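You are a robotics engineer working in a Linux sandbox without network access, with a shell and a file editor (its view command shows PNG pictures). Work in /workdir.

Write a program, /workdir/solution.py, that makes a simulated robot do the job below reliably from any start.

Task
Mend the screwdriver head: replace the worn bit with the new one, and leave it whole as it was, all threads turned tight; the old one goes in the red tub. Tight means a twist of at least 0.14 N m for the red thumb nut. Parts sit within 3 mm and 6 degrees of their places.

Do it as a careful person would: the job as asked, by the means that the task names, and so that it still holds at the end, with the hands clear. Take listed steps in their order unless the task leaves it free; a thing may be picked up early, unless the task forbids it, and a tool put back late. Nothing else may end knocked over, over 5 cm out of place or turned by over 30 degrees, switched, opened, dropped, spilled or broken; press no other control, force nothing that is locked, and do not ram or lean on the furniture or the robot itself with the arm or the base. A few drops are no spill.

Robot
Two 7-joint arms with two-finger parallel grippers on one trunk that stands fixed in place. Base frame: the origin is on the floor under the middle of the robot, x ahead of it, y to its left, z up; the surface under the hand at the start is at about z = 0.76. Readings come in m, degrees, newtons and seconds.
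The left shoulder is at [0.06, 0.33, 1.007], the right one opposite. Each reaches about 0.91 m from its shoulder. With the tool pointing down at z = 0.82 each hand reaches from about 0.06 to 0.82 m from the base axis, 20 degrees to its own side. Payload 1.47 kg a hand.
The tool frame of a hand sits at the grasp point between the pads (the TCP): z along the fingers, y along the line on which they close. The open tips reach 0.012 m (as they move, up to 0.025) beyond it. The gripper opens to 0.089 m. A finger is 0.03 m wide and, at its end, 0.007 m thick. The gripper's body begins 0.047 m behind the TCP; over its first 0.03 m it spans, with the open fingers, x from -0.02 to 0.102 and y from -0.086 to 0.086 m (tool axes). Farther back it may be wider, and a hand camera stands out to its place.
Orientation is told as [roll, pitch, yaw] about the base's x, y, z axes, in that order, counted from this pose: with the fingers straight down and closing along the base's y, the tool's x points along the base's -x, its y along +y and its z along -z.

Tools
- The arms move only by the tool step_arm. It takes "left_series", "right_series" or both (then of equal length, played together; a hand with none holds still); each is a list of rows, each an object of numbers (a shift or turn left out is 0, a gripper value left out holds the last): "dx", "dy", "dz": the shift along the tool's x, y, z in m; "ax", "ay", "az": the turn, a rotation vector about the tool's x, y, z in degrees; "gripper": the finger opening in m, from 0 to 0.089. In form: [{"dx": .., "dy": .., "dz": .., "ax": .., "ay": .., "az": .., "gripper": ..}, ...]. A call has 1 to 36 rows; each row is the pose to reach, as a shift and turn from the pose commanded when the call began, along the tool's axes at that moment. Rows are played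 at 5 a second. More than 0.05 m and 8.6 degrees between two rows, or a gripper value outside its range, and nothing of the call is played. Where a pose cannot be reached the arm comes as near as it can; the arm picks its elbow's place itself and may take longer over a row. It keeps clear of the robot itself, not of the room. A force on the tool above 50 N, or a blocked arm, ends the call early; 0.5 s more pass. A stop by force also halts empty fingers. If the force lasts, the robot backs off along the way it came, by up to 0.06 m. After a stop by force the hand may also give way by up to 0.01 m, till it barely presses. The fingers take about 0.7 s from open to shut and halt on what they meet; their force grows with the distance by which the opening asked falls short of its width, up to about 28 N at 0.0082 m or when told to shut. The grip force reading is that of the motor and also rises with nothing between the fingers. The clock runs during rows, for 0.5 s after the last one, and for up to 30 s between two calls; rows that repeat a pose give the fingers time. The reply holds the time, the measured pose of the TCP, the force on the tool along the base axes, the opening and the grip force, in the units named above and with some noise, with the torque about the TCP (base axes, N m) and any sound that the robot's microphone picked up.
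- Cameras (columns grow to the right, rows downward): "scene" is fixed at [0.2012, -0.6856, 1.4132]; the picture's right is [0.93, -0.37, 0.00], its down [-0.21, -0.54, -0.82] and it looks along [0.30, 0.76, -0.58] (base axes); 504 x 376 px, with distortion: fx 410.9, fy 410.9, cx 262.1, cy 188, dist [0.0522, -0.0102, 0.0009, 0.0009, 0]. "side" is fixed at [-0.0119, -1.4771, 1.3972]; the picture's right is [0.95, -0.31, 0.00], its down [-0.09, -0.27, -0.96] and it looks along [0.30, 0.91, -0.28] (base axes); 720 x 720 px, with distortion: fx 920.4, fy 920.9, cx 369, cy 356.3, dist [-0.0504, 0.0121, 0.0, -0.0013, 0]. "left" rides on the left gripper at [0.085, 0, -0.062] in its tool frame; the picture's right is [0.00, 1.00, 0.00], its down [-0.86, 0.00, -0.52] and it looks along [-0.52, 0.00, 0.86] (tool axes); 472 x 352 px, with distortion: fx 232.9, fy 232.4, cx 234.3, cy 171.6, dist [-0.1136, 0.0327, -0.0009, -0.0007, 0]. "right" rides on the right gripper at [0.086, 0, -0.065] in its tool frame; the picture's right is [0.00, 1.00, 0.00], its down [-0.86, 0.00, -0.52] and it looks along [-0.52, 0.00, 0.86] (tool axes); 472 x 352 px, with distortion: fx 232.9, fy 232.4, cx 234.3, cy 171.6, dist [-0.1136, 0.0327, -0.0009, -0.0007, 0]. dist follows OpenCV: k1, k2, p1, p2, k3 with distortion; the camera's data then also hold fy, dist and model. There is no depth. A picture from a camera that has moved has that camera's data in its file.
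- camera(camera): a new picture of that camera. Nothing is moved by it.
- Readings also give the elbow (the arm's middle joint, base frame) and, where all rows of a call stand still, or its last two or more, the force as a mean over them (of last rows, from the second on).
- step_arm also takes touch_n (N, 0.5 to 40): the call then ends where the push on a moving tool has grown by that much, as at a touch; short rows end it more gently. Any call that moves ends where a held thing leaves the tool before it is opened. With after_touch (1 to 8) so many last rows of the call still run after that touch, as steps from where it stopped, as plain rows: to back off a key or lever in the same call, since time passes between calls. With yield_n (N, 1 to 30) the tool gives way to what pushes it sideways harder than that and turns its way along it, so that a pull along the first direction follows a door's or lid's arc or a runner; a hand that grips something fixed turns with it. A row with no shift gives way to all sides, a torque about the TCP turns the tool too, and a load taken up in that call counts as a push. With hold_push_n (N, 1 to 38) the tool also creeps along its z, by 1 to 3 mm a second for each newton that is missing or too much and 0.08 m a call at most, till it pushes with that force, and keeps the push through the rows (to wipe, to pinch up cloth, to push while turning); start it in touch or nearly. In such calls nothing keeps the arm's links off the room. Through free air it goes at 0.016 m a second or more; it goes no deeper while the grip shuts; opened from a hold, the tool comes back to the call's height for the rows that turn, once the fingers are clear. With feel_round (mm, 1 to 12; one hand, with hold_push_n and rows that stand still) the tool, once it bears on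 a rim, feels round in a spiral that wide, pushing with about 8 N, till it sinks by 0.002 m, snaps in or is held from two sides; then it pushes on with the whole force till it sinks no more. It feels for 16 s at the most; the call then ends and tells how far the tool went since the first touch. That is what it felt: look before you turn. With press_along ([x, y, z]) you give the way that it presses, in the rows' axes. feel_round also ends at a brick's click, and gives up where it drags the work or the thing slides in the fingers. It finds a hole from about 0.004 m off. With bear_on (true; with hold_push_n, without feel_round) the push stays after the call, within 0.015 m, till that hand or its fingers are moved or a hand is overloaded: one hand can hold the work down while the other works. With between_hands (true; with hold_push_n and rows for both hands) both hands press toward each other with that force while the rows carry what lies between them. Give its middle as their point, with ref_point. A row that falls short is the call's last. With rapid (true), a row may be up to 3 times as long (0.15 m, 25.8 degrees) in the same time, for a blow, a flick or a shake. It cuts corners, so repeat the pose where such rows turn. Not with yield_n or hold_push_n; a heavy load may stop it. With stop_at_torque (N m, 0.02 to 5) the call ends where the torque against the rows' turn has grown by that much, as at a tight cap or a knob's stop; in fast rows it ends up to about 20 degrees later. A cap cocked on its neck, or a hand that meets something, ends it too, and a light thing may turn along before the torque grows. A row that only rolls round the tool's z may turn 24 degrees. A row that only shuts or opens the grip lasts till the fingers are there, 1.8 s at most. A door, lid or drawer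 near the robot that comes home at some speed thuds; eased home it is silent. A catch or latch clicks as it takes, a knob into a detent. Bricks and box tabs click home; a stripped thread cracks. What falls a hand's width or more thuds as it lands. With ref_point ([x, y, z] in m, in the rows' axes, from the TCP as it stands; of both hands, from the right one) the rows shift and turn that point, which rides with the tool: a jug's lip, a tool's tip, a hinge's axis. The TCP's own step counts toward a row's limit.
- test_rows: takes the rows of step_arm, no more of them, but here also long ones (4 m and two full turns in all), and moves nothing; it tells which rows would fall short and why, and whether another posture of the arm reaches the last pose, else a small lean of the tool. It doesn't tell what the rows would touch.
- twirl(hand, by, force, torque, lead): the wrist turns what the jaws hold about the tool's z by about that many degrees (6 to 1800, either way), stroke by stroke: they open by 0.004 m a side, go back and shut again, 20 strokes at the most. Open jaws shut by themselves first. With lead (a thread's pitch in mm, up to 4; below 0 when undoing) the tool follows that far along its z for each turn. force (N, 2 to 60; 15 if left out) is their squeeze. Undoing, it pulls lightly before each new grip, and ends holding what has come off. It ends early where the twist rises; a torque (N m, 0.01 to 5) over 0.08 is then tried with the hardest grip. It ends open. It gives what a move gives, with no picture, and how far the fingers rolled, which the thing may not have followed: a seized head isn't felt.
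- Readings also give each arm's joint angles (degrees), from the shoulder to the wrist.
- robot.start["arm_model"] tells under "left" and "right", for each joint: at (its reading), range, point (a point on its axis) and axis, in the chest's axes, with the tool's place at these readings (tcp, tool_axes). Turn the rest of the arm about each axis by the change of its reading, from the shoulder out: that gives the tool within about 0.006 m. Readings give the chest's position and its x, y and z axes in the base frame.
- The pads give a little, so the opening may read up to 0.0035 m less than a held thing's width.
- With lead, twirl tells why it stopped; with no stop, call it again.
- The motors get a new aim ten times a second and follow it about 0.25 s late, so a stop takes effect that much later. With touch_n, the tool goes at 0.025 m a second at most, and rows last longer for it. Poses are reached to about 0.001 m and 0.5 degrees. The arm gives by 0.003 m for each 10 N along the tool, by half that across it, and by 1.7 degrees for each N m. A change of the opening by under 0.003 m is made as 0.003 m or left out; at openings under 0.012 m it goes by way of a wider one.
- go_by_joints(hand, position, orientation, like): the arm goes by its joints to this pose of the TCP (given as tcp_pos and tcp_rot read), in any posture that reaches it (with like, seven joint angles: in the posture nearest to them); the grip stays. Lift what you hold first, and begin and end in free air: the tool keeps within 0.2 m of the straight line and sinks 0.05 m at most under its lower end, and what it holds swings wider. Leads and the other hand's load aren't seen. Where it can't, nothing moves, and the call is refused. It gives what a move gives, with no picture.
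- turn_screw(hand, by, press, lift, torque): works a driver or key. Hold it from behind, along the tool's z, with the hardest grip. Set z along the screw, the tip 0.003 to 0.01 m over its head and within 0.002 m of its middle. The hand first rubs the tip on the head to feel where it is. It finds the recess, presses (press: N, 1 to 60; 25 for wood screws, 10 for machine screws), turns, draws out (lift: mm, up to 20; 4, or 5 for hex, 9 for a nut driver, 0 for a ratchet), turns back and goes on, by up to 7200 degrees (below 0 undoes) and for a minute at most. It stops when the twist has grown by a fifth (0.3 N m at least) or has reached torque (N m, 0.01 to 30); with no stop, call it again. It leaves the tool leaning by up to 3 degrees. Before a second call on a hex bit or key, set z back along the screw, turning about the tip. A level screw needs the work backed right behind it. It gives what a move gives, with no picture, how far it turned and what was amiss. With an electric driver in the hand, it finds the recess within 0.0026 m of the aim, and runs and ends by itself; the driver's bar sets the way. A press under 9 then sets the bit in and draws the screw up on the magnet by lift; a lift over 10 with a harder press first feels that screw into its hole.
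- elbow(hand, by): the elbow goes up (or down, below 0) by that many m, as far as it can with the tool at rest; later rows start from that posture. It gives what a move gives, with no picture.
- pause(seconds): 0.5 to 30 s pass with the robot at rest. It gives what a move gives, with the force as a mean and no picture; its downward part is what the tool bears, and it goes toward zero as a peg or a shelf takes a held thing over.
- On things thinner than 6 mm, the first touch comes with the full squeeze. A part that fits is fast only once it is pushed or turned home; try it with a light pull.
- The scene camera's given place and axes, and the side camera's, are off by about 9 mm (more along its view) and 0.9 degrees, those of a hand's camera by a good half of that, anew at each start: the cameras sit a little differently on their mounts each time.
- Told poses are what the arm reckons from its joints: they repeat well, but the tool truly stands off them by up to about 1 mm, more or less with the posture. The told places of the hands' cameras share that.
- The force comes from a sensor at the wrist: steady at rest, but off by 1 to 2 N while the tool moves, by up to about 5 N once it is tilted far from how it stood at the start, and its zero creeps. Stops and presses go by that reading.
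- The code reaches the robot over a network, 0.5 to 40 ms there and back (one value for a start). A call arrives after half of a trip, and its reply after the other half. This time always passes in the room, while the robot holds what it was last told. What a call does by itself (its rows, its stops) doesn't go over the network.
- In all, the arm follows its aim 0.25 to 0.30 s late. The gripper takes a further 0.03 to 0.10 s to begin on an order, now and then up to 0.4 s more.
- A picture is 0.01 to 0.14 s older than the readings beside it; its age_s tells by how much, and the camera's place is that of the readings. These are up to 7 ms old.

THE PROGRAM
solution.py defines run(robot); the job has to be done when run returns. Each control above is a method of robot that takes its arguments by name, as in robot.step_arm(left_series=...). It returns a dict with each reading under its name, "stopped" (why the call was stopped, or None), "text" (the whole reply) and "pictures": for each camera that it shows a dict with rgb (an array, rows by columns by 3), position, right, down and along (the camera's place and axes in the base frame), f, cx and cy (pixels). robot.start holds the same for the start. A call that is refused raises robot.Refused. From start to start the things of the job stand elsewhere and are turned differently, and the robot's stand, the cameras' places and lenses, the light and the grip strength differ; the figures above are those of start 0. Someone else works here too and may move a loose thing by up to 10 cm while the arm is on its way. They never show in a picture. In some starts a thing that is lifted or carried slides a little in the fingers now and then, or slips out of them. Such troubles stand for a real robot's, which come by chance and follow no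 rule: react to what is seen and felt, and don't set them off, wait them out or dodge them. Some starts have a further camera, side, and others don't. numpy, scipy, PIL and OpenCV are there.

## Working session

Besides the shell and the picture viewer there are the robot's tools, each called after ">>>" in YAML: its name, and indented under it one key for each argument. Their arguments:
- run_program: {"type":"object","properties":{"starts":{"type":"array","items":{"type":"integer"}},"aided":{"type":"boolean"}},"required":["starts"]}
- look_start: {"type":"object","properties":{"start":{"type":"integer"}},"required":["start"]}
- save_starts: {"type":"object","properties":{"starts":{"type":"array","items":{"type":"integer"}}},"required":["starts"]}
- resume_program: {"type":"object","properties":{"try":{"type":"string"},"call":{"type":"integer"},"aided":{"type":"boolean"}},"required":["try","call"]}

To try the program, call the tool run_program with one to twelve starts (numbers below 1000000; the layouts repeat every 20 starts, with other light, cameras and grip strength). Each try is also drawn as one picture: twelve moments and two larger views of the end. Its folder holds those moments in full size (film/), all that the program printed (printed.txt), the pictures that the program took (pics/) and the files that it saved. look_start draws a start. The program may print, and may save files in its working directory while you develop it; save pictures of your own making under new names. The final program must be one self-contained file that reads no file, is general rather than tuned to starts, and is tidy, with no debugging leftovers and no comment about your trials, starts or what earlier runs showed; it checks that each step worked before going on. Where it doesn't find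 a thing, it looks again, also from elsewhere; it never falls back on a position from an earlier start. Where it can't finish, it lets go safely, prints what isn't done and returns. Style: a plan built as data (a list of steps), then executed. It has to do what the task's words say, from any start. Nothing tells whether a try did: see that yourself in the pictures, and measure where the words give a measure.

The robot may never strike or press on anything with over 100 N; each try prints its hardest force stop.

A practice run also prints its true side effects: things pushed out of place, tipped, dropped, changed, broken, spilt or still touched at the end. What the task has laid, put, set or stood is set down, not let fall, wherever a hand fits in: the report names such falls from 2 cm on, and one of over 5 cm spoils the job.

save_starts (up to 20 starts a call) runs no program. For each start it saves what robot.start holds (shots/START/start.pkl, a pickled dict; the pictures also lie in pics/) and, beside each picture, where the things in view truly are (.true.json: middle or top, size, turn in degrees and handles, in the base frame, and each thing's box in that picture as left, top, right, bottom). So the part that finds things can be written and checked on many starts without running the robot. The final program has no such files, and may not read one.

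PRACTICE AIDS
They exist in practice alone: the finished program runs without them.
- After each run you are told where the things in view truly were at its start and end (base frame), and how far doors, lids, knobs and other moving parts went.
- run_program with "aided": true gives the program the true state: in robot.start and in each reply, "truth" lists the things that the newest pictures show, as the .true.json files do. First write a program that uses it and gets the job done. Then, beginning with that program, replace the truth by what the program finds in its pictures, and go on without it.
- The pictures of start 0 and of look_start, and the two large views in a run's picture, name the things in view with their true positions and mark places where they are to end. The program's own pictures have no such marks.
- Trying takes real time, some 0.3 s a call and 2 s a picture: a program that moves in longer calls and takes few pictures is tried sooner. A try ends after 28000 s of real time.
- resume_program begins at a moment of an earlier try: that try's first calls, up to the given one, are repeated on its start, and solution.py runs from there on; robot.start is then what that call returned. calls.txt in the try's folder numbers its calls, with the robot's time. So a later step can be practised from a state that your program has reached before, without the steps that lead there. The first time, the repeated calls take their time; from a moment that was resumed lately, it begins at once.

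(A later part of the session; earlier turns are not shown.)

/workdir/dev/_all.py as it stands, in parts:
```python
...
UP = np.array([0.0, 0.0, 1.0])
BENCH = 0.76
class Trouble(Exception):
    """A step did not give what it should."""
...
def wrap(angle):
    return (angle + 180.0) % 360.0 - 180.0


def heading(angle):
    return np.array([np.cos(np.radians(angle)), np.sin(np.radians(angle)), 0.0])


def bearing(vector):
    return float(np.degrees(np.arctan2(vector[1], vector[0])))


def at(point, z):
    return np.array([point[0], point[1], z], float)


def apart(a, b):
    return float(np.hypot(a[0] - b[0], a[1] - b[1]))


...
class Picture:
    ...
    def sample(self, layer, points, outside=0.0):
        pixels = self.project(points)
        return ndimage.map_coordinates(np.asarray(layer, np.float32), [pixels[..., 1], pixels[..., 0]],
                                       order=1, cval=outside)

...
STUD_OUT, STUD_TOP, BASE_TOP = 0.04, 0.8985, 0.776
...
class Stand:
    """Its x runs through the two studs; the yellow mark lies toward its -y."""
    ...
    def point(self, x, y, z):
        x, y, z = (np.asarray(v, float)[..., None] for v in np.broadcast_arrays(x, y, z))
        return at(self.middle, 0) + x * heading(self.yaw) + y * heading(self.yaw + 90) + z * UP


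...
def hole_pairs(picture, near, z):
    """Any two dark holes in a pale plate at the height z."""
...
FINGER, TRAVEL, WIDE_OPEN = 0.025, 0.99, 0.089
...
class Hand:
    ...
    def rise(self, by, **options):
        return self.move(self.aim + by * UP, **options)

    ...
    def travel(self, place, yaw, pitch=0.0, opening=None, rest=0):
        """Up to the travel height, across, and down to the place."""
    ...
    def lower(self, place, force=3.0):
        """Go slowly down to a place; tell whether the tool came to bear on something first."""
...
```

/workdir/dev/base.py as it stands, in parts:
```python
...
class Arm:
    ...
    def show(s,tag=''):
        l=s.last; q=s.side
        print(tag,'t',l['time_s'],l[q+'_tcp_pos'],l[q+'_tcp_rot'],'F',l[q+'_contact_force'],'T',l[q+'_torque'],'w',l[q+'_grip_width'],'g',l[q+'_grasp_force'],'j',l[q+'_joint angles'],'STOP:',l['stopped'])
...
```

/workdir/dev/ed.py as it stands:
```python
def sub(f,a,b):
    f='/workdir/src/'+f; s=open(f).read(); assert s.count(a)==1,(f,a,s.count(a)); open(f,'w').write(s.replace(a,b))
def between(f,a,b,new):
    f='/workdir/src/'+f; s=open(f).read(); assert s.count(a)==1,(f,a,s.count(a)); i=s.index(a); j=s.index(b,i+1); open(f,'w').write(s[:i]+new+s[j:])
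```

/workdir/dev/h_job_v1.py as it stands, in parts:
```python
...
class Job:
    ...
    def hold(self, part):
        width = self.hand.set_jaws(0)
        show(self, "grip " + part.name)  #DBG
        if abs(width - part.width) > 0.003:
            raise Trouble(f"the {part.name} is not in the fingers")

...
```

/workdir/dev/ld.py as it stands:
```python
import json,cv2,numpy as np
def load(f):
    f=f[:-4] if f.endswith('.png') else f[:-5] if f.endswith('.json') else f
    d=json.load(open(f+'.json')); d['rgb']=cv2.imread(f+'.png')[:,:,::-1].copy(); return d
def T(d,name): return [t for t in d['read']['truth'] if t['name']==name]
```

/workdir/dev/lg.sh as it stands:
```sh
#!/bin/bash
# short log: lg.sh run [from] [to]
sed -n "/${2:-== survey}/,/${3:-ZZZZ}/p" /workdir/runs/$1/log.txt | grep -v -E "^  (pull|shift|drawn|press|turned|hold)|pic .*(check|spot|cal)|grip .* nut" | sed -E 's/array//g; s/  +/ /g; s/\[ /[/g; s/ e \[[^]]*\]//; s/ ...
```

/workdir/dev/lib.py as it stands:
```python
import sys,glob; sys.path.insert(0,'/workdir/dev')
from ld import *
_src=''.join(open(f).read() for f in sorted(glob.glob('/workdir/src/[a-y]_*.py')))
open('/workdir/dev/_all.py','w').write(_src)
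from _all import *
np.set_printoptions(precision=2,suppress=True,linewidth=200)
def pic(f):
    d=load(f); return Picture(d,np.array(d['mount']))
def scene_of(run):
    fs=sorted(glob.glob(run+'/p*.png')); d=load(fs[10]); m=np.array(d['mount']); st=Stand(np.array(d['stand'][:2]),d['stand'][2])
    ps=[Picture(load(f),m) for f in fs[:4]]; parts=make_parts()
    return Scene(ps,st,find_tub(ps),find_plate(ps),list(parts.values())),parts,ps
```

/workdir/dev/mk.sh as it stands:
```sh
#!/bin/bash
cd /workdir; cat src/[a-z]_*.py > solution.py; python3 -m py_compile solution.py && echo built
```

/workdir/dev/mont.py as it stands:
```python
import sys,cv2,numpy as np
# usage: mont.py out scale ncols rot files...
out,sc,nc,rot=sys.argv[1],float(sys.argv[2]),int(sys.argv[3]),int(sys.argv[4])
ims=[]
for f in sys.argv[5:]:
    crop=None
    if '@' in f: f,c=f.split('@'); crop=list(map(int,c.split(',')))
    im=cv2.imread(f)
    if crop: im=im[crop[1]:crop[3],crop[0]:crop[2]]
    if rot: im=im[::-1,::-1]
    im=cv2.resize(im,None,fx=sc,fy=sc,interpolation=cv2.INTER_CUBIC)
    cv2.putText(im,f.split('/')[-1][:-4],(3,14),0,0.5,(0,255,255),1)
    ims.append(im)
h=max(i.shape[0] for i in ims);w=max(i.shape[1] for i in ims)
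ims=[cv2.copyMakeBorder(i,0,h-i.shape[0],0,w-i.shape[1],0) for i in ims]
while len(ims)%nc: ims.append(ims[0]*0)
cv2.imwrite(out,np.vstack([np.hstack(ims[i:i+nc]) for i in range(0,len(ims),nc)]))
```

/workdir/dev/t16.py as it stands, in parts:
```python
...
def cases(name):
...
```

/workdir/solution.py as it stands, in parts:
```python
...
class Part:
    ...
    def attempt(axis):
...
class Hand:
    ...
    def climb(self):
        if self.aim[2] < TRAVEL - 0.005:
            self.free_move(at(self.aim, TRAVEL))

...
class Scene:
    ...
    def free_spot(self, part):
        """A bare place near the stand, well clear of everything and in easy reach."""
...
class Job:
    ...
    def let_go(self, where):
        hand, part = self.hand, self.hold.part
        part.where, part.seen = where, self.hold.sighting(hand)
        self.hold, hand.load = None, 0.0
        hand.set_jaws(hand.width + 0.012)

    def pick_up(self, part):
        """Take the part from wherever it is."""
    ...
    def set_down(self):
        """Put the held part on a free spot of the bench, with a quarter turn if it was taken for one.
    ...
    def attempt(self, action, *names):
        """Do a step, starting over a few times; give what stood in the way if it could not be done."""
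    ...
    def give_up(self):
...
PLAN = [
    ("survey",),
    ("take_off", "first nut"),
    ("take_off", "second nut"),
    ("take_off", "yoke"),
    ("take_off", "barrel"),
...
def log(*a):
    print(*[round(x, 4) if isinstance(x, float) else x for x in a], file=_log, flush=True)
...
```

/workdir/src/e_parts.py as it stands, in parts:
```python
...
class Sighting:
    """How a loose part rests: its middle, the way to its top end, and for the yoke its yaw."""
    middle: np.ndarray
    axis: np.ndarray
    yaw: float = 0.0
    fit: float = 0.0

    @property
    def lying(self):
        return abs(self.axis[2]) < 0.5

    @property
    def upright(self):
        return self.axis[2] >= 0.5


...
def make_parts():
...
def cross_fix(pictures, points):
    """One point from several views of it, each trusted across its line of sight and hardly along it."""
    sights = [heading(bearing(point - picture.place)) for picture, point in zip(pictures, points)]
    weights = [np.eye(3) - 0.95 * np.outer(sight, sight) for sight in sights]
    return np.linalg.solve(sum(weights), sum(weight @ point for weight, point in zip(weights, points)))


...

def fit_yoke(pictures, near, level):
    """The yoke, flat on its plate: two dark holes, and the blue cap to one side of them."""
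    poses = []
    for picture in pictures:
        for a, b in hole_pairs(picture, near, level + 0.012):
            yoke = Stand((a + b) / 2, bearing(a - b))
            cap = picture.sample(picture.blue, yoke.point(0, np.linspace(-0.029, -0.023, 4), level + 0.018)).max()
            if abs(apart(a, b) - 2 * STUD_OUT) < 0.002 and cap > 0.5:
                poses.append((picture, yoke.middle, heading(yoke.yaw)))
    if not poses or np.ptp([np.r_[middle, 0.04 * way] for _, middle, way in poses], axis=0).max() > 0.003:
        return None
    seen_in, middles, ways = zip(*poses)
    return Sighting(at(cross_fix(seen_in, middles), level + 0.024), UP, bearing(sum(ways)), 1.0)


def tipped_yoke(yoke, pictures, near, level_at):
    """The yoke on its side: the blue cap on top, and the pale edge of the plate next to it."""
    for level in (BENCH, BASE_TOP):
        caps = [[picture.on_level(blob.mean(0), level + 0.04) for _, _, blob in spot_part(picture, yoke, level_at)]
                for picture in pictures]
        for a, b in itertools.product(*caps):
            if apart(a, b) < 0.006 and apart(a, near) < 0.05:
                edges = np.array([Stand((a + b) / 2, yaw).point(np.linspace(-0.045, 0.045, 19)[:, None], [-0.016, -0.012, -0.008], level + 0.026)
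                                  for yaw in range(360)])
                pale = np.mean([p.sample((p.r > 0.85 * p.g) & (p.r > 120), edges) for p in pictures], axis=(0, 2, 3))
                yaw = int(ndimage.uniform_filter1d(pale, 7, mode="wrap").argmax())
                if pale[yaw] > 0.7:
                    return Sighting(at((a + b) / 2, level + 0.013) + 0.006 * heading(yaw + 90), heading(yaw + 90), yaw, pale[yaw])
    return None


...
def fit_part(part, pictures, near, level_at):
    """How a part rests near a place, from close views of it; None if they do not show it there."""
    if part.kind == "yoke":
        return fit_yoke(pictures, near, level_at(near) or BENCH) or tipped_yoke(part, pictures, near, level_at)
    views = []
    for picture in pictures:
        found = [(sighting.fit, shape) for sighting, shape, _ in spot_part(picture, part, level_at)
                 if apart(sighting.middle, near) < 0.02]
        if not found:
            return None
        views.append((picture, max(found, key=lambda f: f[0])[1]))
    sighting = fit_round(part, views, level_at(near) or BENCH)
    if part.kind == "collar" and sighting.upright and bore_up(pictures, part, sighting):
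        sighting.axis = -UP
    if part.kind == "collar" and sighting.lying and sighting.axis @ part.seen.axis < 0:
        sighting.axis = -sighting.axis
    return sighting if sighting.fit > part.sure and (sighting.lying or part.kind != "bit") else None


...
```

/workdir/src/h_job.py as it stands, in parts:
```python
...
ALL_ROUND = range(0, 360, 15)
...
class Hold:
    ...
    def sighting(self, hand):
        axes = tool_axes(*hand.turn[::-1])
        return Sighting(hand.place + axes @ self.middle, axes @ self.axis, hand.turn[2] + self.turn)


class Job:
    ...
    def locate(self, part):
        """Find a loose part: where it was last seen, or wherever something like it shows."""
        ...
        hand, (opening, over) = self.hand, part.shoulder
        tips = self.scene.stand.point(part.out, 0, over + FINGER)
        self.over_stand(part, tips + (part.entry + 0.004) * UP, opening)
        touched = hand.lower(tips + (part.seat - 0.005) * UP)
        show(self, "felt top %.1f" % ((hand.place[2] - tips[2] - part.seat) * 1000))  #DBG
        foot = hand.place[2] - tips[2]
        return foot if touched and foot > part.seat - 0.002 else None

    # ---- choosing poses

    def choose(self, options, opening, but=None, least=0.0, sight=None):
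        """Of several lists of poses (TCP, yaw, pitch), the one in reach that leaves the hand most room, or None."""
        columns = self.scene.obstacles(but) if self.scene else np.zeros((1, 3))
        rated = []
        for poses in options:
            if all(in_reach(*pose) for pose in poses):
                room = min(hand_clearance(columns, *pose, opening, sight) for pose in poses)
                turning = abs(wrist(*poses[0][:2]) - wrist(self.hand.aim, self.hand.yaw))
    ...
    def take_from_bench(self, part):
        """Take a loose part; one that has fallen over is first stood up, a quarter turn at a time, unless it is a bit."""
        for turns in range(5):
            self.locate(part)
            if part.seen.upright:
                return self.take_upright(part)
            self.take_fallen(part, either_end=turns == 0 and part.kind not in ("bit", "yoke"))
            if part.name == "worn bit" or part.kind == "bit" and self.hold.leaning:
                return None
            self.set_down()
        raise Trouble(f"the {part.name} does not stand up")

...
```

View /tmp/m.png

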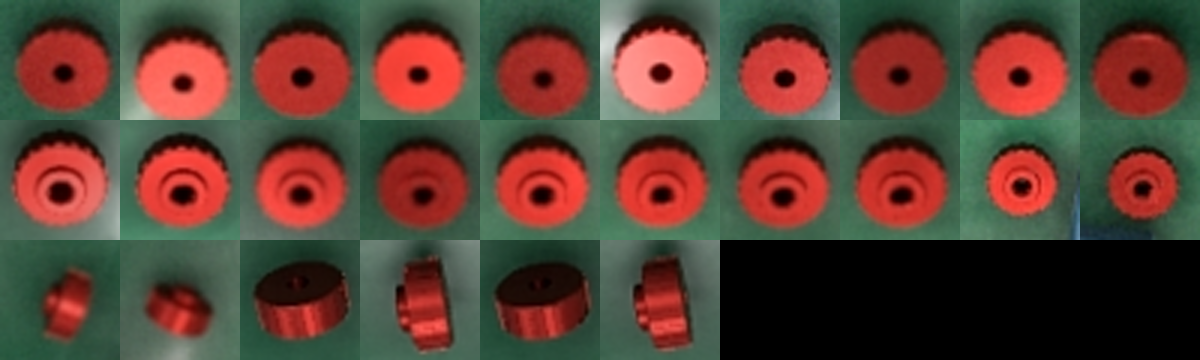

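```bash
cd /workdir && echo "# 14"; W=180 dev/lg.sh 024_start14 "== fit yoke" "== screw"; grep "down .*nut" runs/024_start14/log.txt | cut -c1-70;  W=180 dev/lg.sh 024_start14 "== fit new" "== fit collar"; echo "# 15"; W=150 dev/lg.sh 024_start15 "== fit new" "== fit spring" | awk '/probe/{n++; if(n>7&&n%4) next} {print}'; echo "# 19";  W=180 dev/lg.sh 024_start19 "== take_off collar" "== scrap" | head -14
```

```text
# 14
== fit yoke t709 [5.3 18.5 21.4 106.3 -7.9 56.6 -7.2]
050_c 051_c  seen yoke at [0.3697 0.077 ] -> None true [0.363, 0.082, 0.784] -127.0 0
052_w 053_c 054_c  seen yoke at [0.348 0.093] -> None true [0.363, 0.082, 0.784] -127.0 0
055_w 056_w 057_w 058_w 059_w 060_w 061_c 062_c  seen yoke at [0.5145 -0.066 ] -> None true [0.363, 0.082, 0.784] -127.0 0
063_w 064_w 065_w 066_w 067_w 068_c 069_c  seen yoke at [0.5382 -0.1633] -> None true [0.363, 0.082, 0.784] -127.0 0
070_c 071_c  seen yoke at [0.5878 -0.1256] -> None true [0.363, 0.082, 0.784] -127.0 0
072_w 073_w 074_w 075_w 076_w 077_w 078_c 079_c  seen yoke at [0.5199 -0.0881] -> (([0.5328, -0.1159, 0.8 ]), ([0., 0., 1.]), -130.2, 1.0) true [0.363, 0.082, 0.784] -127.0 0
 TROUBLE there is no room to take the yoke t825 [0.52, -0.0878, 0.9598] [0.1, 0.1, -135.1] F [-0.2, 0.4, -0.1] w 0.0888
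080_c 081_c  seen yoke at [0.5328 -0.1159] -> None true [0.363, 0.082, 0.784] -127.0 0
082_w 083_c 084_c  seen yoke at [0.5183 -0.0687] -> None true [0.363, 0.082, 0.784] -127.0 0
085_c 086_c  seen yoke at [0.3467 0.0918] -> (([0.369 , 0.0772, 0.784 ]), ([0., 0., 1.]), -127.0, 1.0) true [0.363, 0.082, 0.784] -127.0 0
 grip yoke t860 [0.3694, 0.0764, 0.7999] [-0.2, 0.0, -37.0] F [-0.6, -0.8, 1.6] w 0.016
088_h  sunk yoke 0.9 t878 [0.5522, -0.1053, 0.913] [0.0, 0.0, -52.6] F [0.1, 0.2, 0.2] w 0.016 TOUCH
 felt top -0.1 t888 [0.5516, -0.1046, 0.9099] [0.1, -0.2, 127.1] F [-0.5, 0.1, 1.0] w 0.0284 TOUCH
== screw_on second nut t888 [17.1 16.7 8.2 105.5 -2.6 58.1 79.3]
  down first nut 0.8 t132 [0.3927, -0.13, 0.7883] [0.3, 0.0, 1.0] e [-
  down second nut 1.2 t231 [0.4264, -0.2044, 0.7878] [0.1, 0.0, -10.9]
== fit new bit t431 [16.9 29.2 24.8 81.7 20.1 63.8 -81.3]
031_c 032_c  seen new bit at [0.4893 -0.3471] -> (([0.4893, -0.3471, 0.8 ]), ([0., 0., 1.]), 0.0, 0.0) true [0.49, -0.347, 0.8] -90.0 0
 grip new bit t450 [0.4895, -0.3473, 0.816] [0.1, 0.2, -120.1] F [0.1, -0.1, 0.0] w 0.0041
 grip new bit t454 [0.4894, -0.3472, 0.8159] [0.1, -0.1, -29.9] F [0.0, 0.2, 0.0] w 0.0041
 OPENED on new bit 1 14
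 TROUBLE the part slipped in the fingers t462 [0.5516, -0.1043, 0.9902] [0.2, 0.1, -143.1] F [-0.1, -0.1, 0.2] w 0.0 heard: thud
 felt top -4.9 t475 [0.552, -0.105, 0.9121] [0.0, 0.2, -143.0] F [0.1, 0.3, -0.1] w 0.0
034_w 035_c 036_c  seen new bit at [0.5095 -0.2433] -> (([0.5087, -0.2486, 0.7632]), ([0.15, 0.99, 0. ]), 0.0, 0.63) true [0.509, -0.249, 0.763] 173.0 92
 fallen 0.1 t498 [0.5087, -0.2495, 0.7891] [0.0, 24.9, -98.5] F [-0.4, 0.0, 0.5] w 0.0176 TOUCH
 grip new bit t500 [0.5086, -0.2495, 0.7891] [0.0, 24.9, -98.5] F [-0.4, 0.3, 0.3] w 0.0041
 down new bit -0.2 t510 [0.3454, -0.3623, 0.7889] [0.1, 24.8, -96.2] F [-0.5, 0.1, 0.6] w 0.0041 TOUCH
038_c 039_c  seen new bit at [0.3455 -0.3615] -> (([0.3449, -0.3613, 0.7632]), ([0.12, 0.99, 0. ]), 0.0, 0.66) true [0.345, -0.362, 0.763] 176.0 92
 fallen 0.3 t531 [0.3455, -0.358, 0.7894] [-0.2, -27.9, -97.0] F [0.0, 0.2, 0.5] w 0.0183 TOUCH
 grip new bit t533 [0.3455, -0.358, 0.7893] [-0.2, -27.9, -97.0] F [0.0, 0.2, -0.2] w 0.0041
 sunk new bit 1.1 t550 [0.5651, -0.1273, 0.8635] [-0.4, 61.9, -60.8] F [-0.3, 0.8, 0.8] w 0.0041 TOUCH
 felt top -0.5 t560 [0.5521, -0.1047, 0.9165] [-0.1, 0.2, -142.7] F [-0.3, 0.3, 0.6] w 0.0 TOUCH
== fit collar t560 [-23.4 25.8 55.5 104.2 -23.7 62.4 3.5]
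# 15
== fit new bit t534 [15.3 4.6 15.4 111.5 33.5 62.4 -95. ]
040_c 041_c  seen new bit at [0.4409 -0.4613] -> (([0.4409, -0.4613, 0.8 ]), ([0., 0., 1.]), 0.0, 0.0) true [0.441, -0.461, 0.8] -105.0 0
 grip new bit t555 [0.4413, -0.4615, 0.8161] [0.0, 0.0, -135.0] F [0.0, 0.2, 0.4] w 0.004
 grip new bit t559 [0.4413, -0.4615, 0.8161] [0.1, 0.1, -44.9] F [0.1, -0.1, 0.3] w 0.004
 probe -1.4 t573 [0.4316, -0.2194, 0.8877] [0.0, 0.1, -104.4] F [0.1, 0.1, 0.0] w 0.004 TOUCH
 sunk new bit 0.2 t579 [0.431, -0.2194, 0.8753] [0.0, 0.1, -104.4] F [0.1, 0.1, 0.2] w 0.004 TOUCH
 felt top -0.2 t586 [0.4319, -0.2193, 0.9168] [0.1, 0.1, -104.9] F [0.0, -0.1, 1.2] w 0.0 TOUCH
== fit collar t586 [-16.1 -14.2 31.5 138.4 9.2 54. -65.9]
043_c 044_c  seen collar at [0.408 -0.577] -> (([0.4081, -0.5774, 0.771 ]), ([0., 0., 1.]), 0.0, 0.92) true [0.408, -0.577, 0.771] -155.0 0
 grip collar t603 [0.4076, -0.5769, 0.7868] [-0.2, 0.0, -75.1] F [0.4, -0.1, 0.3] w 0.0189
 probe -0.9 t619 [0.4315, -0.2183, 0.9189] [0.0, -0.1, -104.6] F [0.3, 0.3, 0.9] w 0.0179 TOUCH
 probe -1.0 t623 [0.432, -0.2181, 0.9188] [0.0, -0.1, -104.6] F [-0.2, -0.1, 0.4] w 0.0179 TOUCH
 probe -1.1 t627 [0.4319, -0.2192, 0.9187] [0.0, -0.1, -104.6] F [0.2, -0.3, 1.0] w 0.0179 TOUCH
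 probe -1.0 t636 [0.4319, -0.2184, 0.9188] [0.0, -0.1, -104.6] F [-0.2, -0.1, 1.2] w 0.0179 TOUCH
 probe -0.9 t640 [0.4313, -0.2187, 0.9189] [0.0, -0.1, -104.6] F [-0.1, 0.1, 0.9] w 0.0179 TOUCH
 probe -1.0 t644 [0.4317, -0.2196, 0.9188] [0.0, -0.1, -104.6] F [-0.1, 0.1, 1.2] w 0.0179 TOUCH
 probe -1.0 t648 [0.4327, -0.2174, 0.9188] [0.0, -0.1, -104.6] F [0.1, 0.1, 1.0] w 0.0179 TOUCH
 probe -1.0 t664 [0.4313, -0.2195, 0.9188] [0.0, -0.1, -104.6] F [0.1, 0.1, 1.4] w 0.0179 TOUCH
 probe -0.7 t680 [0.4321, -0.2163, 0.9191] [0.0, -0.1, -104.6] F [0.2, 0.0, 1.1] w 0.0179 TOUCH
 probe -1.0 t696 [0.4311, -0.2208, 0.9188] [0.0, -0.1, -104.6] F [0.1, -0.2, 1.2] w 0.0179 TOUCH
 probe -0.7 t712 [0.4316, -0.2161, 0.9191] [0.0, -0.1, -104.6] F [-0.1, -0.4, 0.9] w 0.0179 TOUCH
 probe -0.8 t729 [0.4328, -0.2207, 0.919] [0.0, -0.1, -104.6] F [0.0, -0.3, 0.9] w 0.0179 TOUCH
 TROUBLE the collar does not go on t734 [0.433, -0.2162, 0.9222] [0.0, -0.1, -104.6] F [0.0, -0.3, 0.0] w 0.0179
 down collar 20.9 t744 [0.4086, -0.5753, 0.8077] [0.0, 0.1, -155.2] F [0.3, -0.1, 0.0] w 0.0179 TOUCH
047_c 048_c  seen collar at [0.4081 -0.5755] -> (([0.4078, -0.5767, 0.771 ]), ([0., 0., 1.]), 0.0, 0.92) true [0.408, -0.577, 0.771] 128.0 0
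 grip collar t762 [0.4075, -0.5762, 0.7877] [0.1, 0.2, -75.4] F [0.0, 0.1, 0.6] w 0.0189
 sunk collar -0.7 t782 [0.4315, -0.2189, 0.858] [-0.1, 0.1, -104.3] F [0.1, 0.0, 0.9] w 0.0189 TOUCH
 felt top 1.0 t792 [0.4316, -0.2195, 0.877] [0.2, 0.2, -104.8] F [0.1, 0.0, 1.0] w 0.0085 TOUCH
 felt top -0.1 t808 [0.4318, -0.2195, 0.8759] [-0.2, 0.1, -104.8] F [0.1, 0.0, 0.9] w 0.0085 TOUCH
== fit spring t808 [-14.8 -9.2 31.1 141.7 6.7 46.5 -63.9]
# 19
== take_off collar t411 [8. 3.8 -0.1 108.7 0.1 67.6 -60.2]
 grip collar t421 [0.364, -0.1289, 0.8569] [-0.1, 0.1, -81.2] F [-1.3, 0.1, 0.3] w 0.018
 OPENED on collar 8 15
 TROUBLE the part slipped in the fingers t432 [0.5557, -0.3341, 0.9906] [-0.1, -0.1, -120.6] F [-0.4, 0.2, 0.3] w 0.0 heard: thud
 felt top -4.7 t444 [0.3634, -0.1289, 0.8713] [-0.2, -0.2, -81.2] F [-0.6, 0.2, 0.2] w 0.0081
033_w 034_c 035_c  seen collar at [0.5675 -0.3467] -> (([0.5667, -0.3466, 0.771 ]), ([0., 0., 1.]), 0.0, 0.92) true [0.566, -0.346, 0.771] -125.0 0
 grip collar t463 [0.5668, -0.3466, 0.7878] [0.0, 0.1, -29.9] F [-0.4, 0.3, 0.6] w 0.0189
 TROUBLE the part slipped in the fingers t466 [0.5664, -0.346, 0.9891] [0.0, 0.1, -29.9] F [-0.6, 0.2, 0.0] w 0.0 heard: thud 
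 felt top -5.3 t480 [0.364, -0.1286, 0.8707] [-0.3, 0.2, -81.1] F [-0.5, 0.2, 0.3] w 0.0081
037_w 038_c 039_c  seen collar at [0.5849 -0.3819] -> (([0.585 , -0.38 , 0.7694]), ([0.99, -0.15, -0. ]), 0.0, 0.87) true [0.585, -0.38, 0.769] -94.0 90
 fallen 0.0 t502 [0.5847, -0.3794, 0.789] [0.1, 24.9, 171.4] F [-0.2, 0.5, 0.9] w 0.0327 TOUCH
 grip collar t503 [0.5848, -0.3792, 0.7895] [0.1, 25.0, 171.4] F [0.0, 0.8, 1.6] w 0.0189
 down collar -0.0 t514 [0.5556, -0.3336, 0.7895] [-0.2, 25.1, 119.7] F [-0.2, 0.4, -0.1] w 0.0189 TOUCH
041_c 042_c  seen collar at [0.5559 -0.3339] -> (([0.5554, -0.3343, 0.7694]), ([0.52, -0.85, -0. ]), 0.0, 0.94) true [0.555, -0.334, 0.769] -151.0 90
```

```bash
cd /workdir/runs/024_start14 && C=96,40,376,280; python3 ../../dev/mont.py /tmp/m.png 1.3 3 0 p050_close.png@$C p051_close.png@$C p053_close.png@$C p054_close.png@$C p078_close.png@$C p079_close.png@$C; cd ../../dev; cat > t20.py <<'E'
from lib import *
for n in (50,51,53,54,85,86):
    p=pic('/workdir/runs/024_start14/p%03d_close.png'%n)
    print(n,[((a+b)[:2]*500,round(apart(a,b)*1000,1),round(bearing(a-b),1),p.sample(p.blue, Stand((a + b) / 2, bearing(a - b)).point(0, np.linspace(-0.029, -0.023, 4), 0.778)).max()) for a,b in hole_pairs(p,np.array([0.369,0.077]),0.772) if abs(apart(a,b)-0.08)<0.004])
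E
python3 t20.py
```

```text
50 [(array([369. ,  76.5]), 80.6, 52.9, np.float32(0.0)), (array([369. ,  76.5]), 80.6, -127.1, np.float32(1.0))]
51 [(array([362.81,  80.92]), 79.8, -115.8, np.float32(0.68065375)), (array([369.7 ,  77.14]), 80.6, -127.1, np.float32(1.0)), (array([362.81,  80.92]), 79.8, 64.2, np.float32(0.0)), (array([369.7 ,  77.14]), 80.6, 52.9, np.float32(0.0))]
53 [(array([369.27,  76.68]), 80.6, 53.0, np.float32(0.0)), (array([369.27,  76.68]), 80.6, -127.0, np.float32(1.0))]
54 [(array([362.79,  81.97]), 81.2, -115.8, np.float32(1.0)), (array([369.48,  77.52]), 80.6, -127.2, np.float32(1.0)), (array([362.79,  81.97]), 81.2, 64.2, np.float32(0.0)), (array([369.48,  77.52]), 80.6, 52.8, np.float32(0.0))]
85 [(array([369.18,  76.3 ]), 80.9, 53.0, np.float32(0.0)), (array([369.18,  76.3 ]), 80.9, -127.0, np.float32(1.0))]
86 [(array([369.4 ,  77.21]), 80.4, -126.9, np.float32(1.0)), (array([369.4 ,  77.21]), 80.4, 53.1, np.float32(0.0))]
```

View /tmp/m.png

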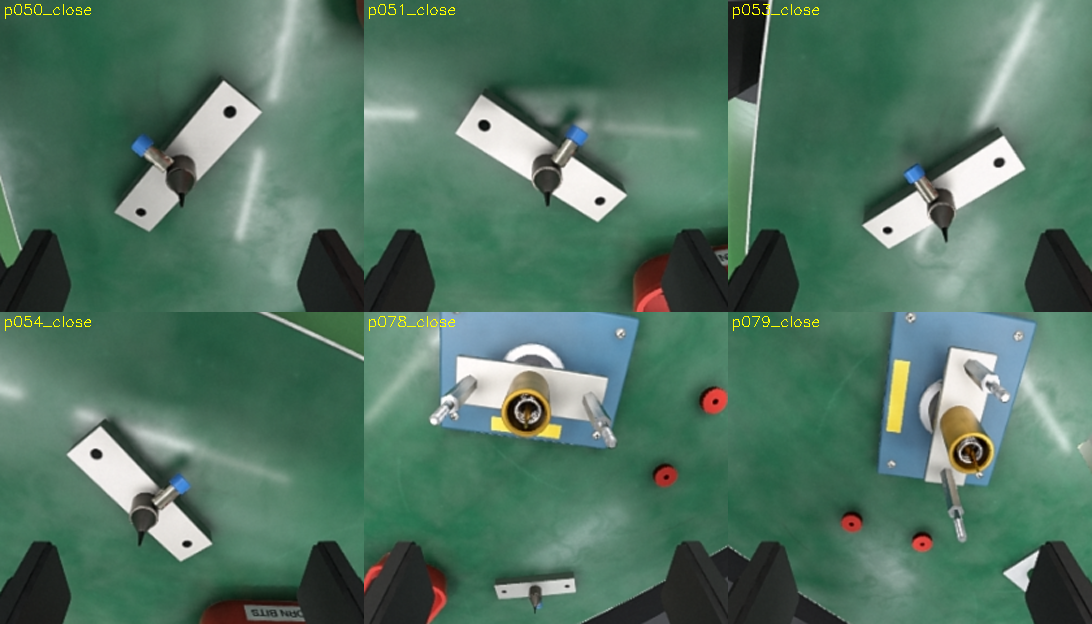

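```bash
cd /workdir/dev && python3 - <<'E'
from ed import *
between('e_parts.py','def fit_yoke','    seen_in, middles','''def fit_yoke(pictures, near, level):
    """The yoke, flat on its plate: two dark holes with pale metal round them, and the blue cap to one side."""
    poses = []
    for picture in pictures:
        blue, pale = picture.blue, picture.pale
        for a, b in hole_pairs(picture, near, level + 0.012):
            yoke = Stand((a + b) / 2, bearing(a - b))
            cap = yoke.point(0, np.linspace(-0.029, -0.023, 4), level + 0.018)
            plate = yoke.point([-0.046, -0.033, 0.033, 0.046], [[-0.008], [0.008]], level + 0.012)
            if (abs(apart(a, b) - 2 * STUD_OUT) < 0.002
                    and picture.sample(blue, cap).max() > 0.5 and picture.sample(pale, plate).mean() > 0.8):
                poses.append((picture, yoke.middle, heading(yoke.yaw)))
    if not poses or np.ptp([np.r_[middle, 0.04 * way] for _, middle, way in poses], axis=0).max() > 0.003:
        return None
''')
sub('e_parts.py','p.sample((p.r > 0.85 * p.g) & (p.r > 120), edges)','p.sample(p.pale, edges)')
sub('b_pic.py','''    @property
    def green(self):''','''    @property
    def pale(self):
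        return (self.r > 120) & (self.r > 0.85 * self.g)

    @property
    def green(self):''')
sub('e_parts.py','''part.kind == "collar" and sighting.lying and''','''part.kind != "bit" and sighting.lying and''')
sub('h_job.py','''        for turns in range(5):
            self.locate(part)
''','''        for turns in range(7):
            self.locate(part)
            if part.kind == "nut" and part.seen.upright and self.boss_up(part):
                part.seen.axis = -UP
''')
sub('h_job.py','''    # ---- choosing poses
''','''    def boss_up(self, nut):
        """Feel whether a loose nut is upside down: then the fingertips pass its narrow boss and land lower."""
        hand, opening = self.hand, 0.0155
        tcp = nut.seen.middle + (nut.height / 2 + FINGER) * UP
        poses = self.choose([[(tcp - 0.004 * UP, yaw, 0)] for yaw in ALL_ROUND], opening, nut, -0.002)
        if not poses:
            raise Trouble(f"there is no room to feel the {nut.name}")
        hand.travel(tcp + 0.01 * UP, poses[0][1], opening=opening)
        touched = hand.lower(tcp - 0.009 * UP)
        depth = tcp[2] - hand.place[2]
        show(self, "boss %.1f" % (depth * 1000))  #DBG
        hand.rise(0.015, step=0.005)
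        if not touched:
            raise Trouble(f"the {nut.name} is not where it was seen")
        return depth > 0.002

    # ---- choosing poses
''')
E
cat > t21.py <<'E'
from lib import *
from t16 import cases
for run,fs,near,tr,rest in cases('yoke'):
    ps=[pic(f) for f in fs]; part=make_parts()['yoke']
    s=fit_part(part,ps,at(near,0.77),lambda p:BASE_TOP if 'p078' in fs[0] else BENCH)
    if not s or tr is None or abs(wrap(s.yaw-float(rest[0])))>1 or abs(apart(s.middle,tr)-0.0085)>0.0015: print(run[-11:],fs[0][-14:-10],s,tr,rest)
    else: print('.',end='')
E
python3 t21.py
```

```text
....019_start10 p038 Sighting(middle=array([ 0.37, -0.45,  0.78]), axis=array([0., 0., 1.]), yaw=128.749032295114, fit=1.0) [ 0.38 -0.45  0.78] ('129.0', '0')
......./019_start2 p038 Sighting(middle=array([ 0.49, -0.04,  0.78]), axis=array([0., 0., 1.]), yaw=4.771653555466703, fit=1.0) [0.42 0.01 0.78] ('7.0', '0')
./019_start2 p046 Sighting(middle=array([ 0.41, -0.36,  0.77]), axis=array([ 0.91, -0.41,  0.  ]), yaw=246, fit=np.float32(0.90567553)) [ 0.41 -0.36  0.79] ('-110.0', '91')
/019_start2 p077 Sighting(middle=array([ 0.41, -0.36,  0.77]), axis=array([ 0.91, -0.41,  0.  ]), yaw=246, fit=np.float32(0.88276345)) [ 0.41 -0.36  0.79] ('-110.0', '91')
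/019_start2 p088 Sighting(middle=array([ 0.41, -0.36,  0.77]), axis=array([ 0.91, -0.41,  0.  ]), yaw=246, fit=np.float32(0.8965703)) [ 0.41 -0.36  0.79] ('-110.0', '91')
/019_start2 p116 Sighting(middle=array([ 0.41, -0.36,  0.77]), axis=array([ 0.91, -0.42,  0.  ]), yaw=245, fit=np.float32(0.88820636)) [ 0.41 -0.36  0.79] ('-110.0', '91')
/019_start2 p130 Sighting(middle=array([ 0.41, -0.36,  0.77]), axis=array([ 0.91, -0.41,  0.  ]), yaw=246, fit=np.float32(0.9035088)) [ 0.41 -0.36  0.79] ('-110.0', '91')
/019_start2 p156 Sighting(middle=array([ 0.41, -0.36,  0.77]), axis=array([ 0.91, -0.42,  0.  ]), yaw=245, fit=np.float32(0.8821247)) [ 0.41 -0.36  0.79] ('-110.0', '91')
/019_start2 p168 None [ 0.41 -0.36  0.79] ('-110.0', '91')
/019_start2 p173 Sighting(middle=array([ 0.41, -0.36,  0.77]), axis=array([ 0.91, -0.41,  0.  ]), yaw=246, fit=np.float32(0.9017052)) [ 0.41 -0.36  0.79] ('-110.0', '91')
/019_start2 p201 Sighting(middle=array([ 0.41, -0.36,  0.77]), axis=array([ 0.91, -0.41,  0.  ]), yaw=246, fit=np.float32(0.8204869)) [ 0.41 -0.36  0.79] ('-110.0', '91')
....020_start15 p031 Sighting(middle=array([ 0.56, -0.34,  0.78]), axis=array([0., 0., 1.]), yaw=-91.8128674490515, fit=1.0) None None
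..............023_start37 p038 Sighting(middle=array([0.43, 0.04, 0.78]), axis=array([0., 0., 1.]), yaw=-101.88686658019594, fit=1.0) [0.39 0.13 0.78] ('-108.0', '0')
.........024_start14 p078 Sighting(middle=array([ 0.53, -0.12,  0.8 ]), axis=array([0., 0., 1.]), yaw=-130.19591512614747, fit=1.0) [0.36 0.08 0.78] ('-127.0', '0')
..........
```

```bash
cd /workdir/dev && python3 - <<'E'
from ed import *
sub('e_parts.py','''    if not poses or np.ptp([np.r_[middle, 0.04 * way] for _, middle, way in poses], axis=0).max() > 0.003:
        return None
    seen_in, middles, ways = zip(*poses)
    return Sighting(at(cross_fix(seen_in, middles), level + 0.024), UP, bearing(sum(ways)), 1.0)
''','''    for pair in itertools.combinations(poses, 2):
        seen_in, middles, ways = zip(*pair)
        if seen_in[0] is not seen_in[1] and apart(*middles) < 0.004 and apart(*ways) < 0.05:
            return Sighting(at(cross_fix(seen_in, middles), level + 0.024), UP, bearing(sum(ways)), 1.0)
    return None
''')
sub('e_parts.py','abs(apart(a, b) - 2 * STUD_OUT) < 0.002','abs(apart(a, b) - 2 * STUD_OUT) < 0.003')
E
python3 t21.py | grep -v "019_start2 "
```

```text
....019_start10 p038 Sighting(middle=array([ 0.37, -0.45,  0.78]), axis=array([0., 0., 1.]), yaw=128.749032295114, fit=1.0) [ 0.38 -0.45  0.78] ('129.0', '0')
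....020_start15 p031 Sighting(middle=array([ 0.56, -0.34,  0.78]), axis=array([0., 0., 1.]), yaw=-91.8128674490515, fit=1.0) None None
..............023_start37 p038 None [0.39 0.13 0.78] ('-108.0', '0')
.........024_start14 p078 None [0.36 0.08 0.78] ('-127.0', '0')
..........
```

```bash
cd /workdir && dev/mk.sh && cat > dev/flip.py <<'E'

# ---- practice of turning parts over
def run(robot):
    job = Job(robot); rs = np.random.RandomState(int(abs(job.hand.place.sum()) * 1e4) % 100000)
    def do(*step):
        log("==", *step, "t%.0f" % job.hand.reply["time_s"], job.hand.joints)
        if job.attempt(*step): print("FAILED", step); job.give_up()
    real, lie = job.boss_up, [True]
    job.boss_up = lambda nut: real(nut) or (bool(lie) and lie.pop())
    def again(part):
        if not job.hold: job.pick_up(part)
        job.set_down()
    def tip(part):
        job.pick_up(part); hand = job.hand; spot = job.scene.free_spot(part)
        side = 1 if wrap(job.hold.turn) < 0 else -1
        pitch = side * rs.uniform(45, 65)
        pose = job.choose([[(at(spot, 0.87), yaw, pitch)] for yaw in ALL_ROUND], 0.03, least=0.01)[0]
        hand.travel(*pose); job.let_go("lost"); hand.climb()
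    job.again, job.tip = again, tip
    for step in PLAN[:3]: do(*step)
    do("again", "first nut"); do("tip", "yoke"); do("fit", "yoke")
E
cat dev/flip.py >> solution.py; echo "TRIES=3" >> solution.py
```

```text
built
```

>>> run_program:
  starts: [3,4,6,7]
  aided: true

```text
start 3: the program ran to its end; ended at 626 s after 400 calls; force stops 0; side effects: head nose is still touched; picture: runs/025_start3/film.png
truly, at the start (base frame, m): service stand middle [0.437, -0.195, 0.83], turned -82.0 degrees; new bit middle [0.428, -0.485, 0.8], turned -122.0 degrees; brass barrel middle [0.437, -0.195, 0.848], turned -82.0 degrees; nose yoke middle [0.428, -0.196, 0.897], turned -82.0 degrees; red thumb nut middle [0.431, -0.155, 0.891], turned -82.0 degrees; red thumb nut middle [0.442, -0.234, 0.891], turned -82.0 degrees; head scrap top [0.465, 0.052, 0.764], turned -77.0 degrees; red tub middle [0.465, 0.052, 0.777], turned -77.0 degrees; module holder middle [0.591, 0.197, 0.775], turned -89.0 degrees
truly, at the end (base frame, m): service stand middle [0.437, -0.195, 0.83], turned -82.0 degrees; new bit middle [0.428, -0.485, 0.8], turned -122.0 degrees; brass barrel middle [0.437, -0.195, 0.848], turned -82.0 degrees; nose yoke middle [0.429, -0.196, 0.897], turned -82.0 degrees; red thumb nut middle [0.362, -0.052, 0.766], turned -61.0 degrees; red thumb nut middle [0.552, -0.082, 0.766], turned 154.0 degrees; head scrap top [0.465, 0.052, 0.764], turned -77.0 degrees; round sticker middle [0.646, -0.313, 0.76], turned -22.0 degrees; tape strip middle [0.597, -0.376, 0.76], turned -92.0 degrees; red tub middle [0.465, 0.052, 0.777], turned -77.0 degrees; green bit stand middle [0.428, -0.485, 0.769], turned -122.0 degrees;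 screwdriver head leaflet middle [0.788, -0.221, 0.893], turned -93.0 degrees; module holder middle [0.591, 0.197, 0.775], turned -89.0 degrees; torn foam tray middle [0.688, -0.534, 0.767], turned -95.0 degrees
truly, parts that move: test button slides from 0 (shut) to 2 (open) mm: -0 at the start, -0 to -0 on the way, -0 at the end; tester power switch turns from -24 (shut) to 24 (open) degrees: -24 at the start, -24 to -24 on the way, -24 at the end; separator door turns from 0 (shut) to 110 (open) degrees: 0 at the start, 0 to 0 on the way, 0 at the end; screwdriver trigger turns from 0 (shut) to 3 (open) degrees: -0 at the start, -0 to -0 on the way, -0 at the end; screwdriver direction switch slides from -4 (shut) to 4 (open) mm: -4 at the start, -4 to -4 on the way, -4 at the end; tester lid turns from 0 (shut) to 105 (open) degrees: 105 at the start, 105 to 105 on the way, 105 at the end
t300 again first nut : the fingers did not close on the first nut
t396 again first nut : the first nut is nowhere to be seen
t568 fit yoke : the part slipped in the fingers

start 4: the program ran to its end; ended at 536 s after 367 calls; force stops 0; side effects: head nut on the floor; head nose is still touched; picture: runs/025_start4/film.png
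truly, at the start (base frame, m): service stand middle [0.539, -0.172, 0.83], turned -138.0 degrees; new bit middle [0.579, -0.359, 0.8], turned -115.0 degrees; brass barrel middle [0.539, -0.172, 0.848], turned -138.0 degrees; nose yoke middle [0.534, -0.166, 0.897], turned -138.0 degrees; red thumb nut middle [0.569, -0.145, 0.891], turned -138.0 degrees; red thumb nut middle [0.51, -0.199, 0.891], turned -138.0 degrees; head scrap top [0.483, 0.231, 0.764], turned -53.0 degrees; red tub middle [0.483, 0.231, 0.777], turned -53.0 degrees; green bit stand middle [0.579, -0.359, 0.769], turned -115.0 degrees
truly, at the end (base frame, m): service stand middle [0.539, -0.172, 0.83], turned -138.0 degrees; new bit middle [0.579, -0.359, 0.8], turned -115.0 degrees; brass barrel middle [0.539, -0.172, 0.848], turned -138.0 degrees; nose yoke middle [0.534, -0.165, 0.897], turned -138.0 degrees; red thumb nut middle [0.384, -0.214, 0.766], turned -133.0 degrees; red thumb nut middle [-0.358, -0.422, 0.01], turned 8.0 degrees; head scrap top [0.483, 0.231, 0.764], turned -53.0 degrees; tape strip middle [0.689, -0.232, 0.76], turned -90.0 degrees; green bit stand middle [0.579, -0.359, 0.769], turned -115.0 degrees; screwdriver head leaflet middle [0.814, -0.076, 0.893], turned -88.0 degrees; torn foam tray middle [0.787, -0.385, 0.767], turned -92.0 degrees; red tub middle [0.483, 0.231, 0.777], turned -53.0 degrees; auto-feed screwdriver middle [0.642, -0.561, 0.782], turned -139.0 degrees
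truly, parts that move: screwdriver trigger turns from 0 (shut) to 3 (open) degrees: -0 at the start, -0 to -0 on the way, -0 at the end; separator door turns from 0 (shut) to 110 (open) degrees: 0 at the start, 0 to 0 on the way, 0 at the end; screwdriver direction switch slides from -4 (shut) to 4 (open) mm: -4 at the start, -4 to -4 on the way, -4 at the end; tester power switch turns from -24 (shut) to 24 (open) degrees: -24 at the start, -24 to -24 on the way, -24 at the end; test button slides from 0 (shut) to 2 (open) mm: -0 at the start, -0 to -0 on the way, -0 at the end
t305 again first nut : the part slipped in the fingers
t377 again first nut : the first nut is nowhere to be seen
t452 again first nut : the first nut is nowhere to be seen
FAILED ('again', 'first nut')

start 6: the program ran to its end; ended at 649 s after 403 calls; force stops 0; side effects: none; picture: runs/025_start6/film.png
truly, at the start (base frame, m): service stand middle [0.579, -0.038, 0.83], turned -109.0 degrees; new bit middle [0.575, -0.322, 0.8], turned -61.0 degrees; brass barrel middle [0.579, -0.038, 0.848], turned -109.0 degrees; nose yoke middle [0.571, -0.035, 0.897], turned -109.0 degrees; red thumb nut middle [0.592, 0.0, 0.891], turned -109.0 degrees; red thumb nut middle [0.566, -0.076, 0.891], turned -109.0 degrees; head scrap top [0.557, 0.138, 0.764], turned -85.0 degrees; red tub middle [0.557, 0.138, 0.777], turned -85.0 degrees
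truly, at the end (base frame, m): 
truly, parts that move: screwdriver direction switch slides from -4 (shut) to 4 (open) mm: -4 at the start, -4 to -4 on the way, -4 at the end; screwdriver trigger turns from 0 (shut) to 3 (open) degrees: -0 at the start, -0 to -0 on the way, -0 at the end; separator door turns from 0 (shut) to 110 (open) degrees: 0 at the start, 0 to 0 on the way, 0 at the end
t397 again first nut : the part slipped in the fingers
t452 again first nut : the fingers did not close on the first nut
t558 again first nut : the first nut is nowhere to be seen
FAILED ('again', 'first nut')

start 7: the program ran to its end; ended at 641 s after 423 calls; force stops 0; side effects: head nose is still touched; picture: runs/025_start7/film.png
truly, at the start (base frame, m): service stand middle [0.388, -0.143, 0.83], turned -94.0 degrees; new bit middle [0.534, -0.327, 0.8], turned -59.0 degrees; brass barrel middle [0.388, -0.143, 0.848], turned -94.0 degrees; nose yoke middle [0.38, -0.142, 0.897], turned -94.0 degrees; red thumb nut middle [0.391, -0.103, 0.891], turned -94.0 degrees; red thumb nut middle [0.385, -0.183, 0.891], turned -94.0 degrees; head scrap top [0.417, 0.201, 0.764], turned -86.0 degrees; green bit stand middle [0.534, -0.327, 0.769], turned -59.0 degrees; red tub middle [0.417, 0.201, 0.777], turned -86.0 degrees; tape strip middle [0.657, -0.227, 0.76], turned -86.0 degrees
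truly, at the end (base frame, m): service stand middle [0.388, -0.143, 0.83], turned -94.0 degrees; new bit middle [0.534, -0.327, 0.8], turned -59.0 degrees; brass barrel middle [0.388, -0.143, 0.848], turned -94.0 degrees; nose yoke middle [0.38, -0.142, 0.897], turned -94.0 degrees; red thumb nut middle [0.359, -0.3, 0.766], turned -116.0 degrees; red thumb nut middle [0.412, 0.017, 0.766], turned 45.0 degrees; head scrap top [0.417, 0.201, 0.764], turned -86.0 degrees; green bit stand middle [0.534, -0.327, 0.769], turned -59.0 degrees; tape strip middle [0.657, -0.227, 0.76], turned -86.0 degrees; round sticker middle [0.698, -0.159, 0.76], turned -15.0 degrees; red tub middle [0.417, 0.201, 0.777], turned -86.0 degrees; screwdriver head leaflet middle [0.817, -0.061, 0.893], turned -83.0 degrees
truly, parts that move: separator door turns from 0 (shut) to 110 (open) degrees: 0 at the start, 0 to 0 on the way, 0 at the end; vibration dial turns from -110 (shut) to 110 (open) degrees: -0 at the start, -0 to -0 on the way, -0 at the end; screwdriver trigger turns from 0 (shut) to 3 (open) degrees: -0 at the start, -0 to -0 on the way, -0 at the end; screwdriver direction switch slides from -4 (shut) to 4 (open) mm: -4 at the start, -4 to -4 on the way, -4 at the end; test button slides from 0 (shut) to 2 (open) mm: -0 at the start, -0 to -0 on the way, -0 at the end; tester power switch turns from -24 (shut) to 24 (open) degrees: -24 at the start, -24 to -24 on the way, -24 at the end
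t381 again first nut : the first nut is nowhere to be seen
t457 again first nut : the fingers did not close on the first nut
t557 again first nut : the first nut is nowhere to be seen
FAILED ('again', 'first nut')
```

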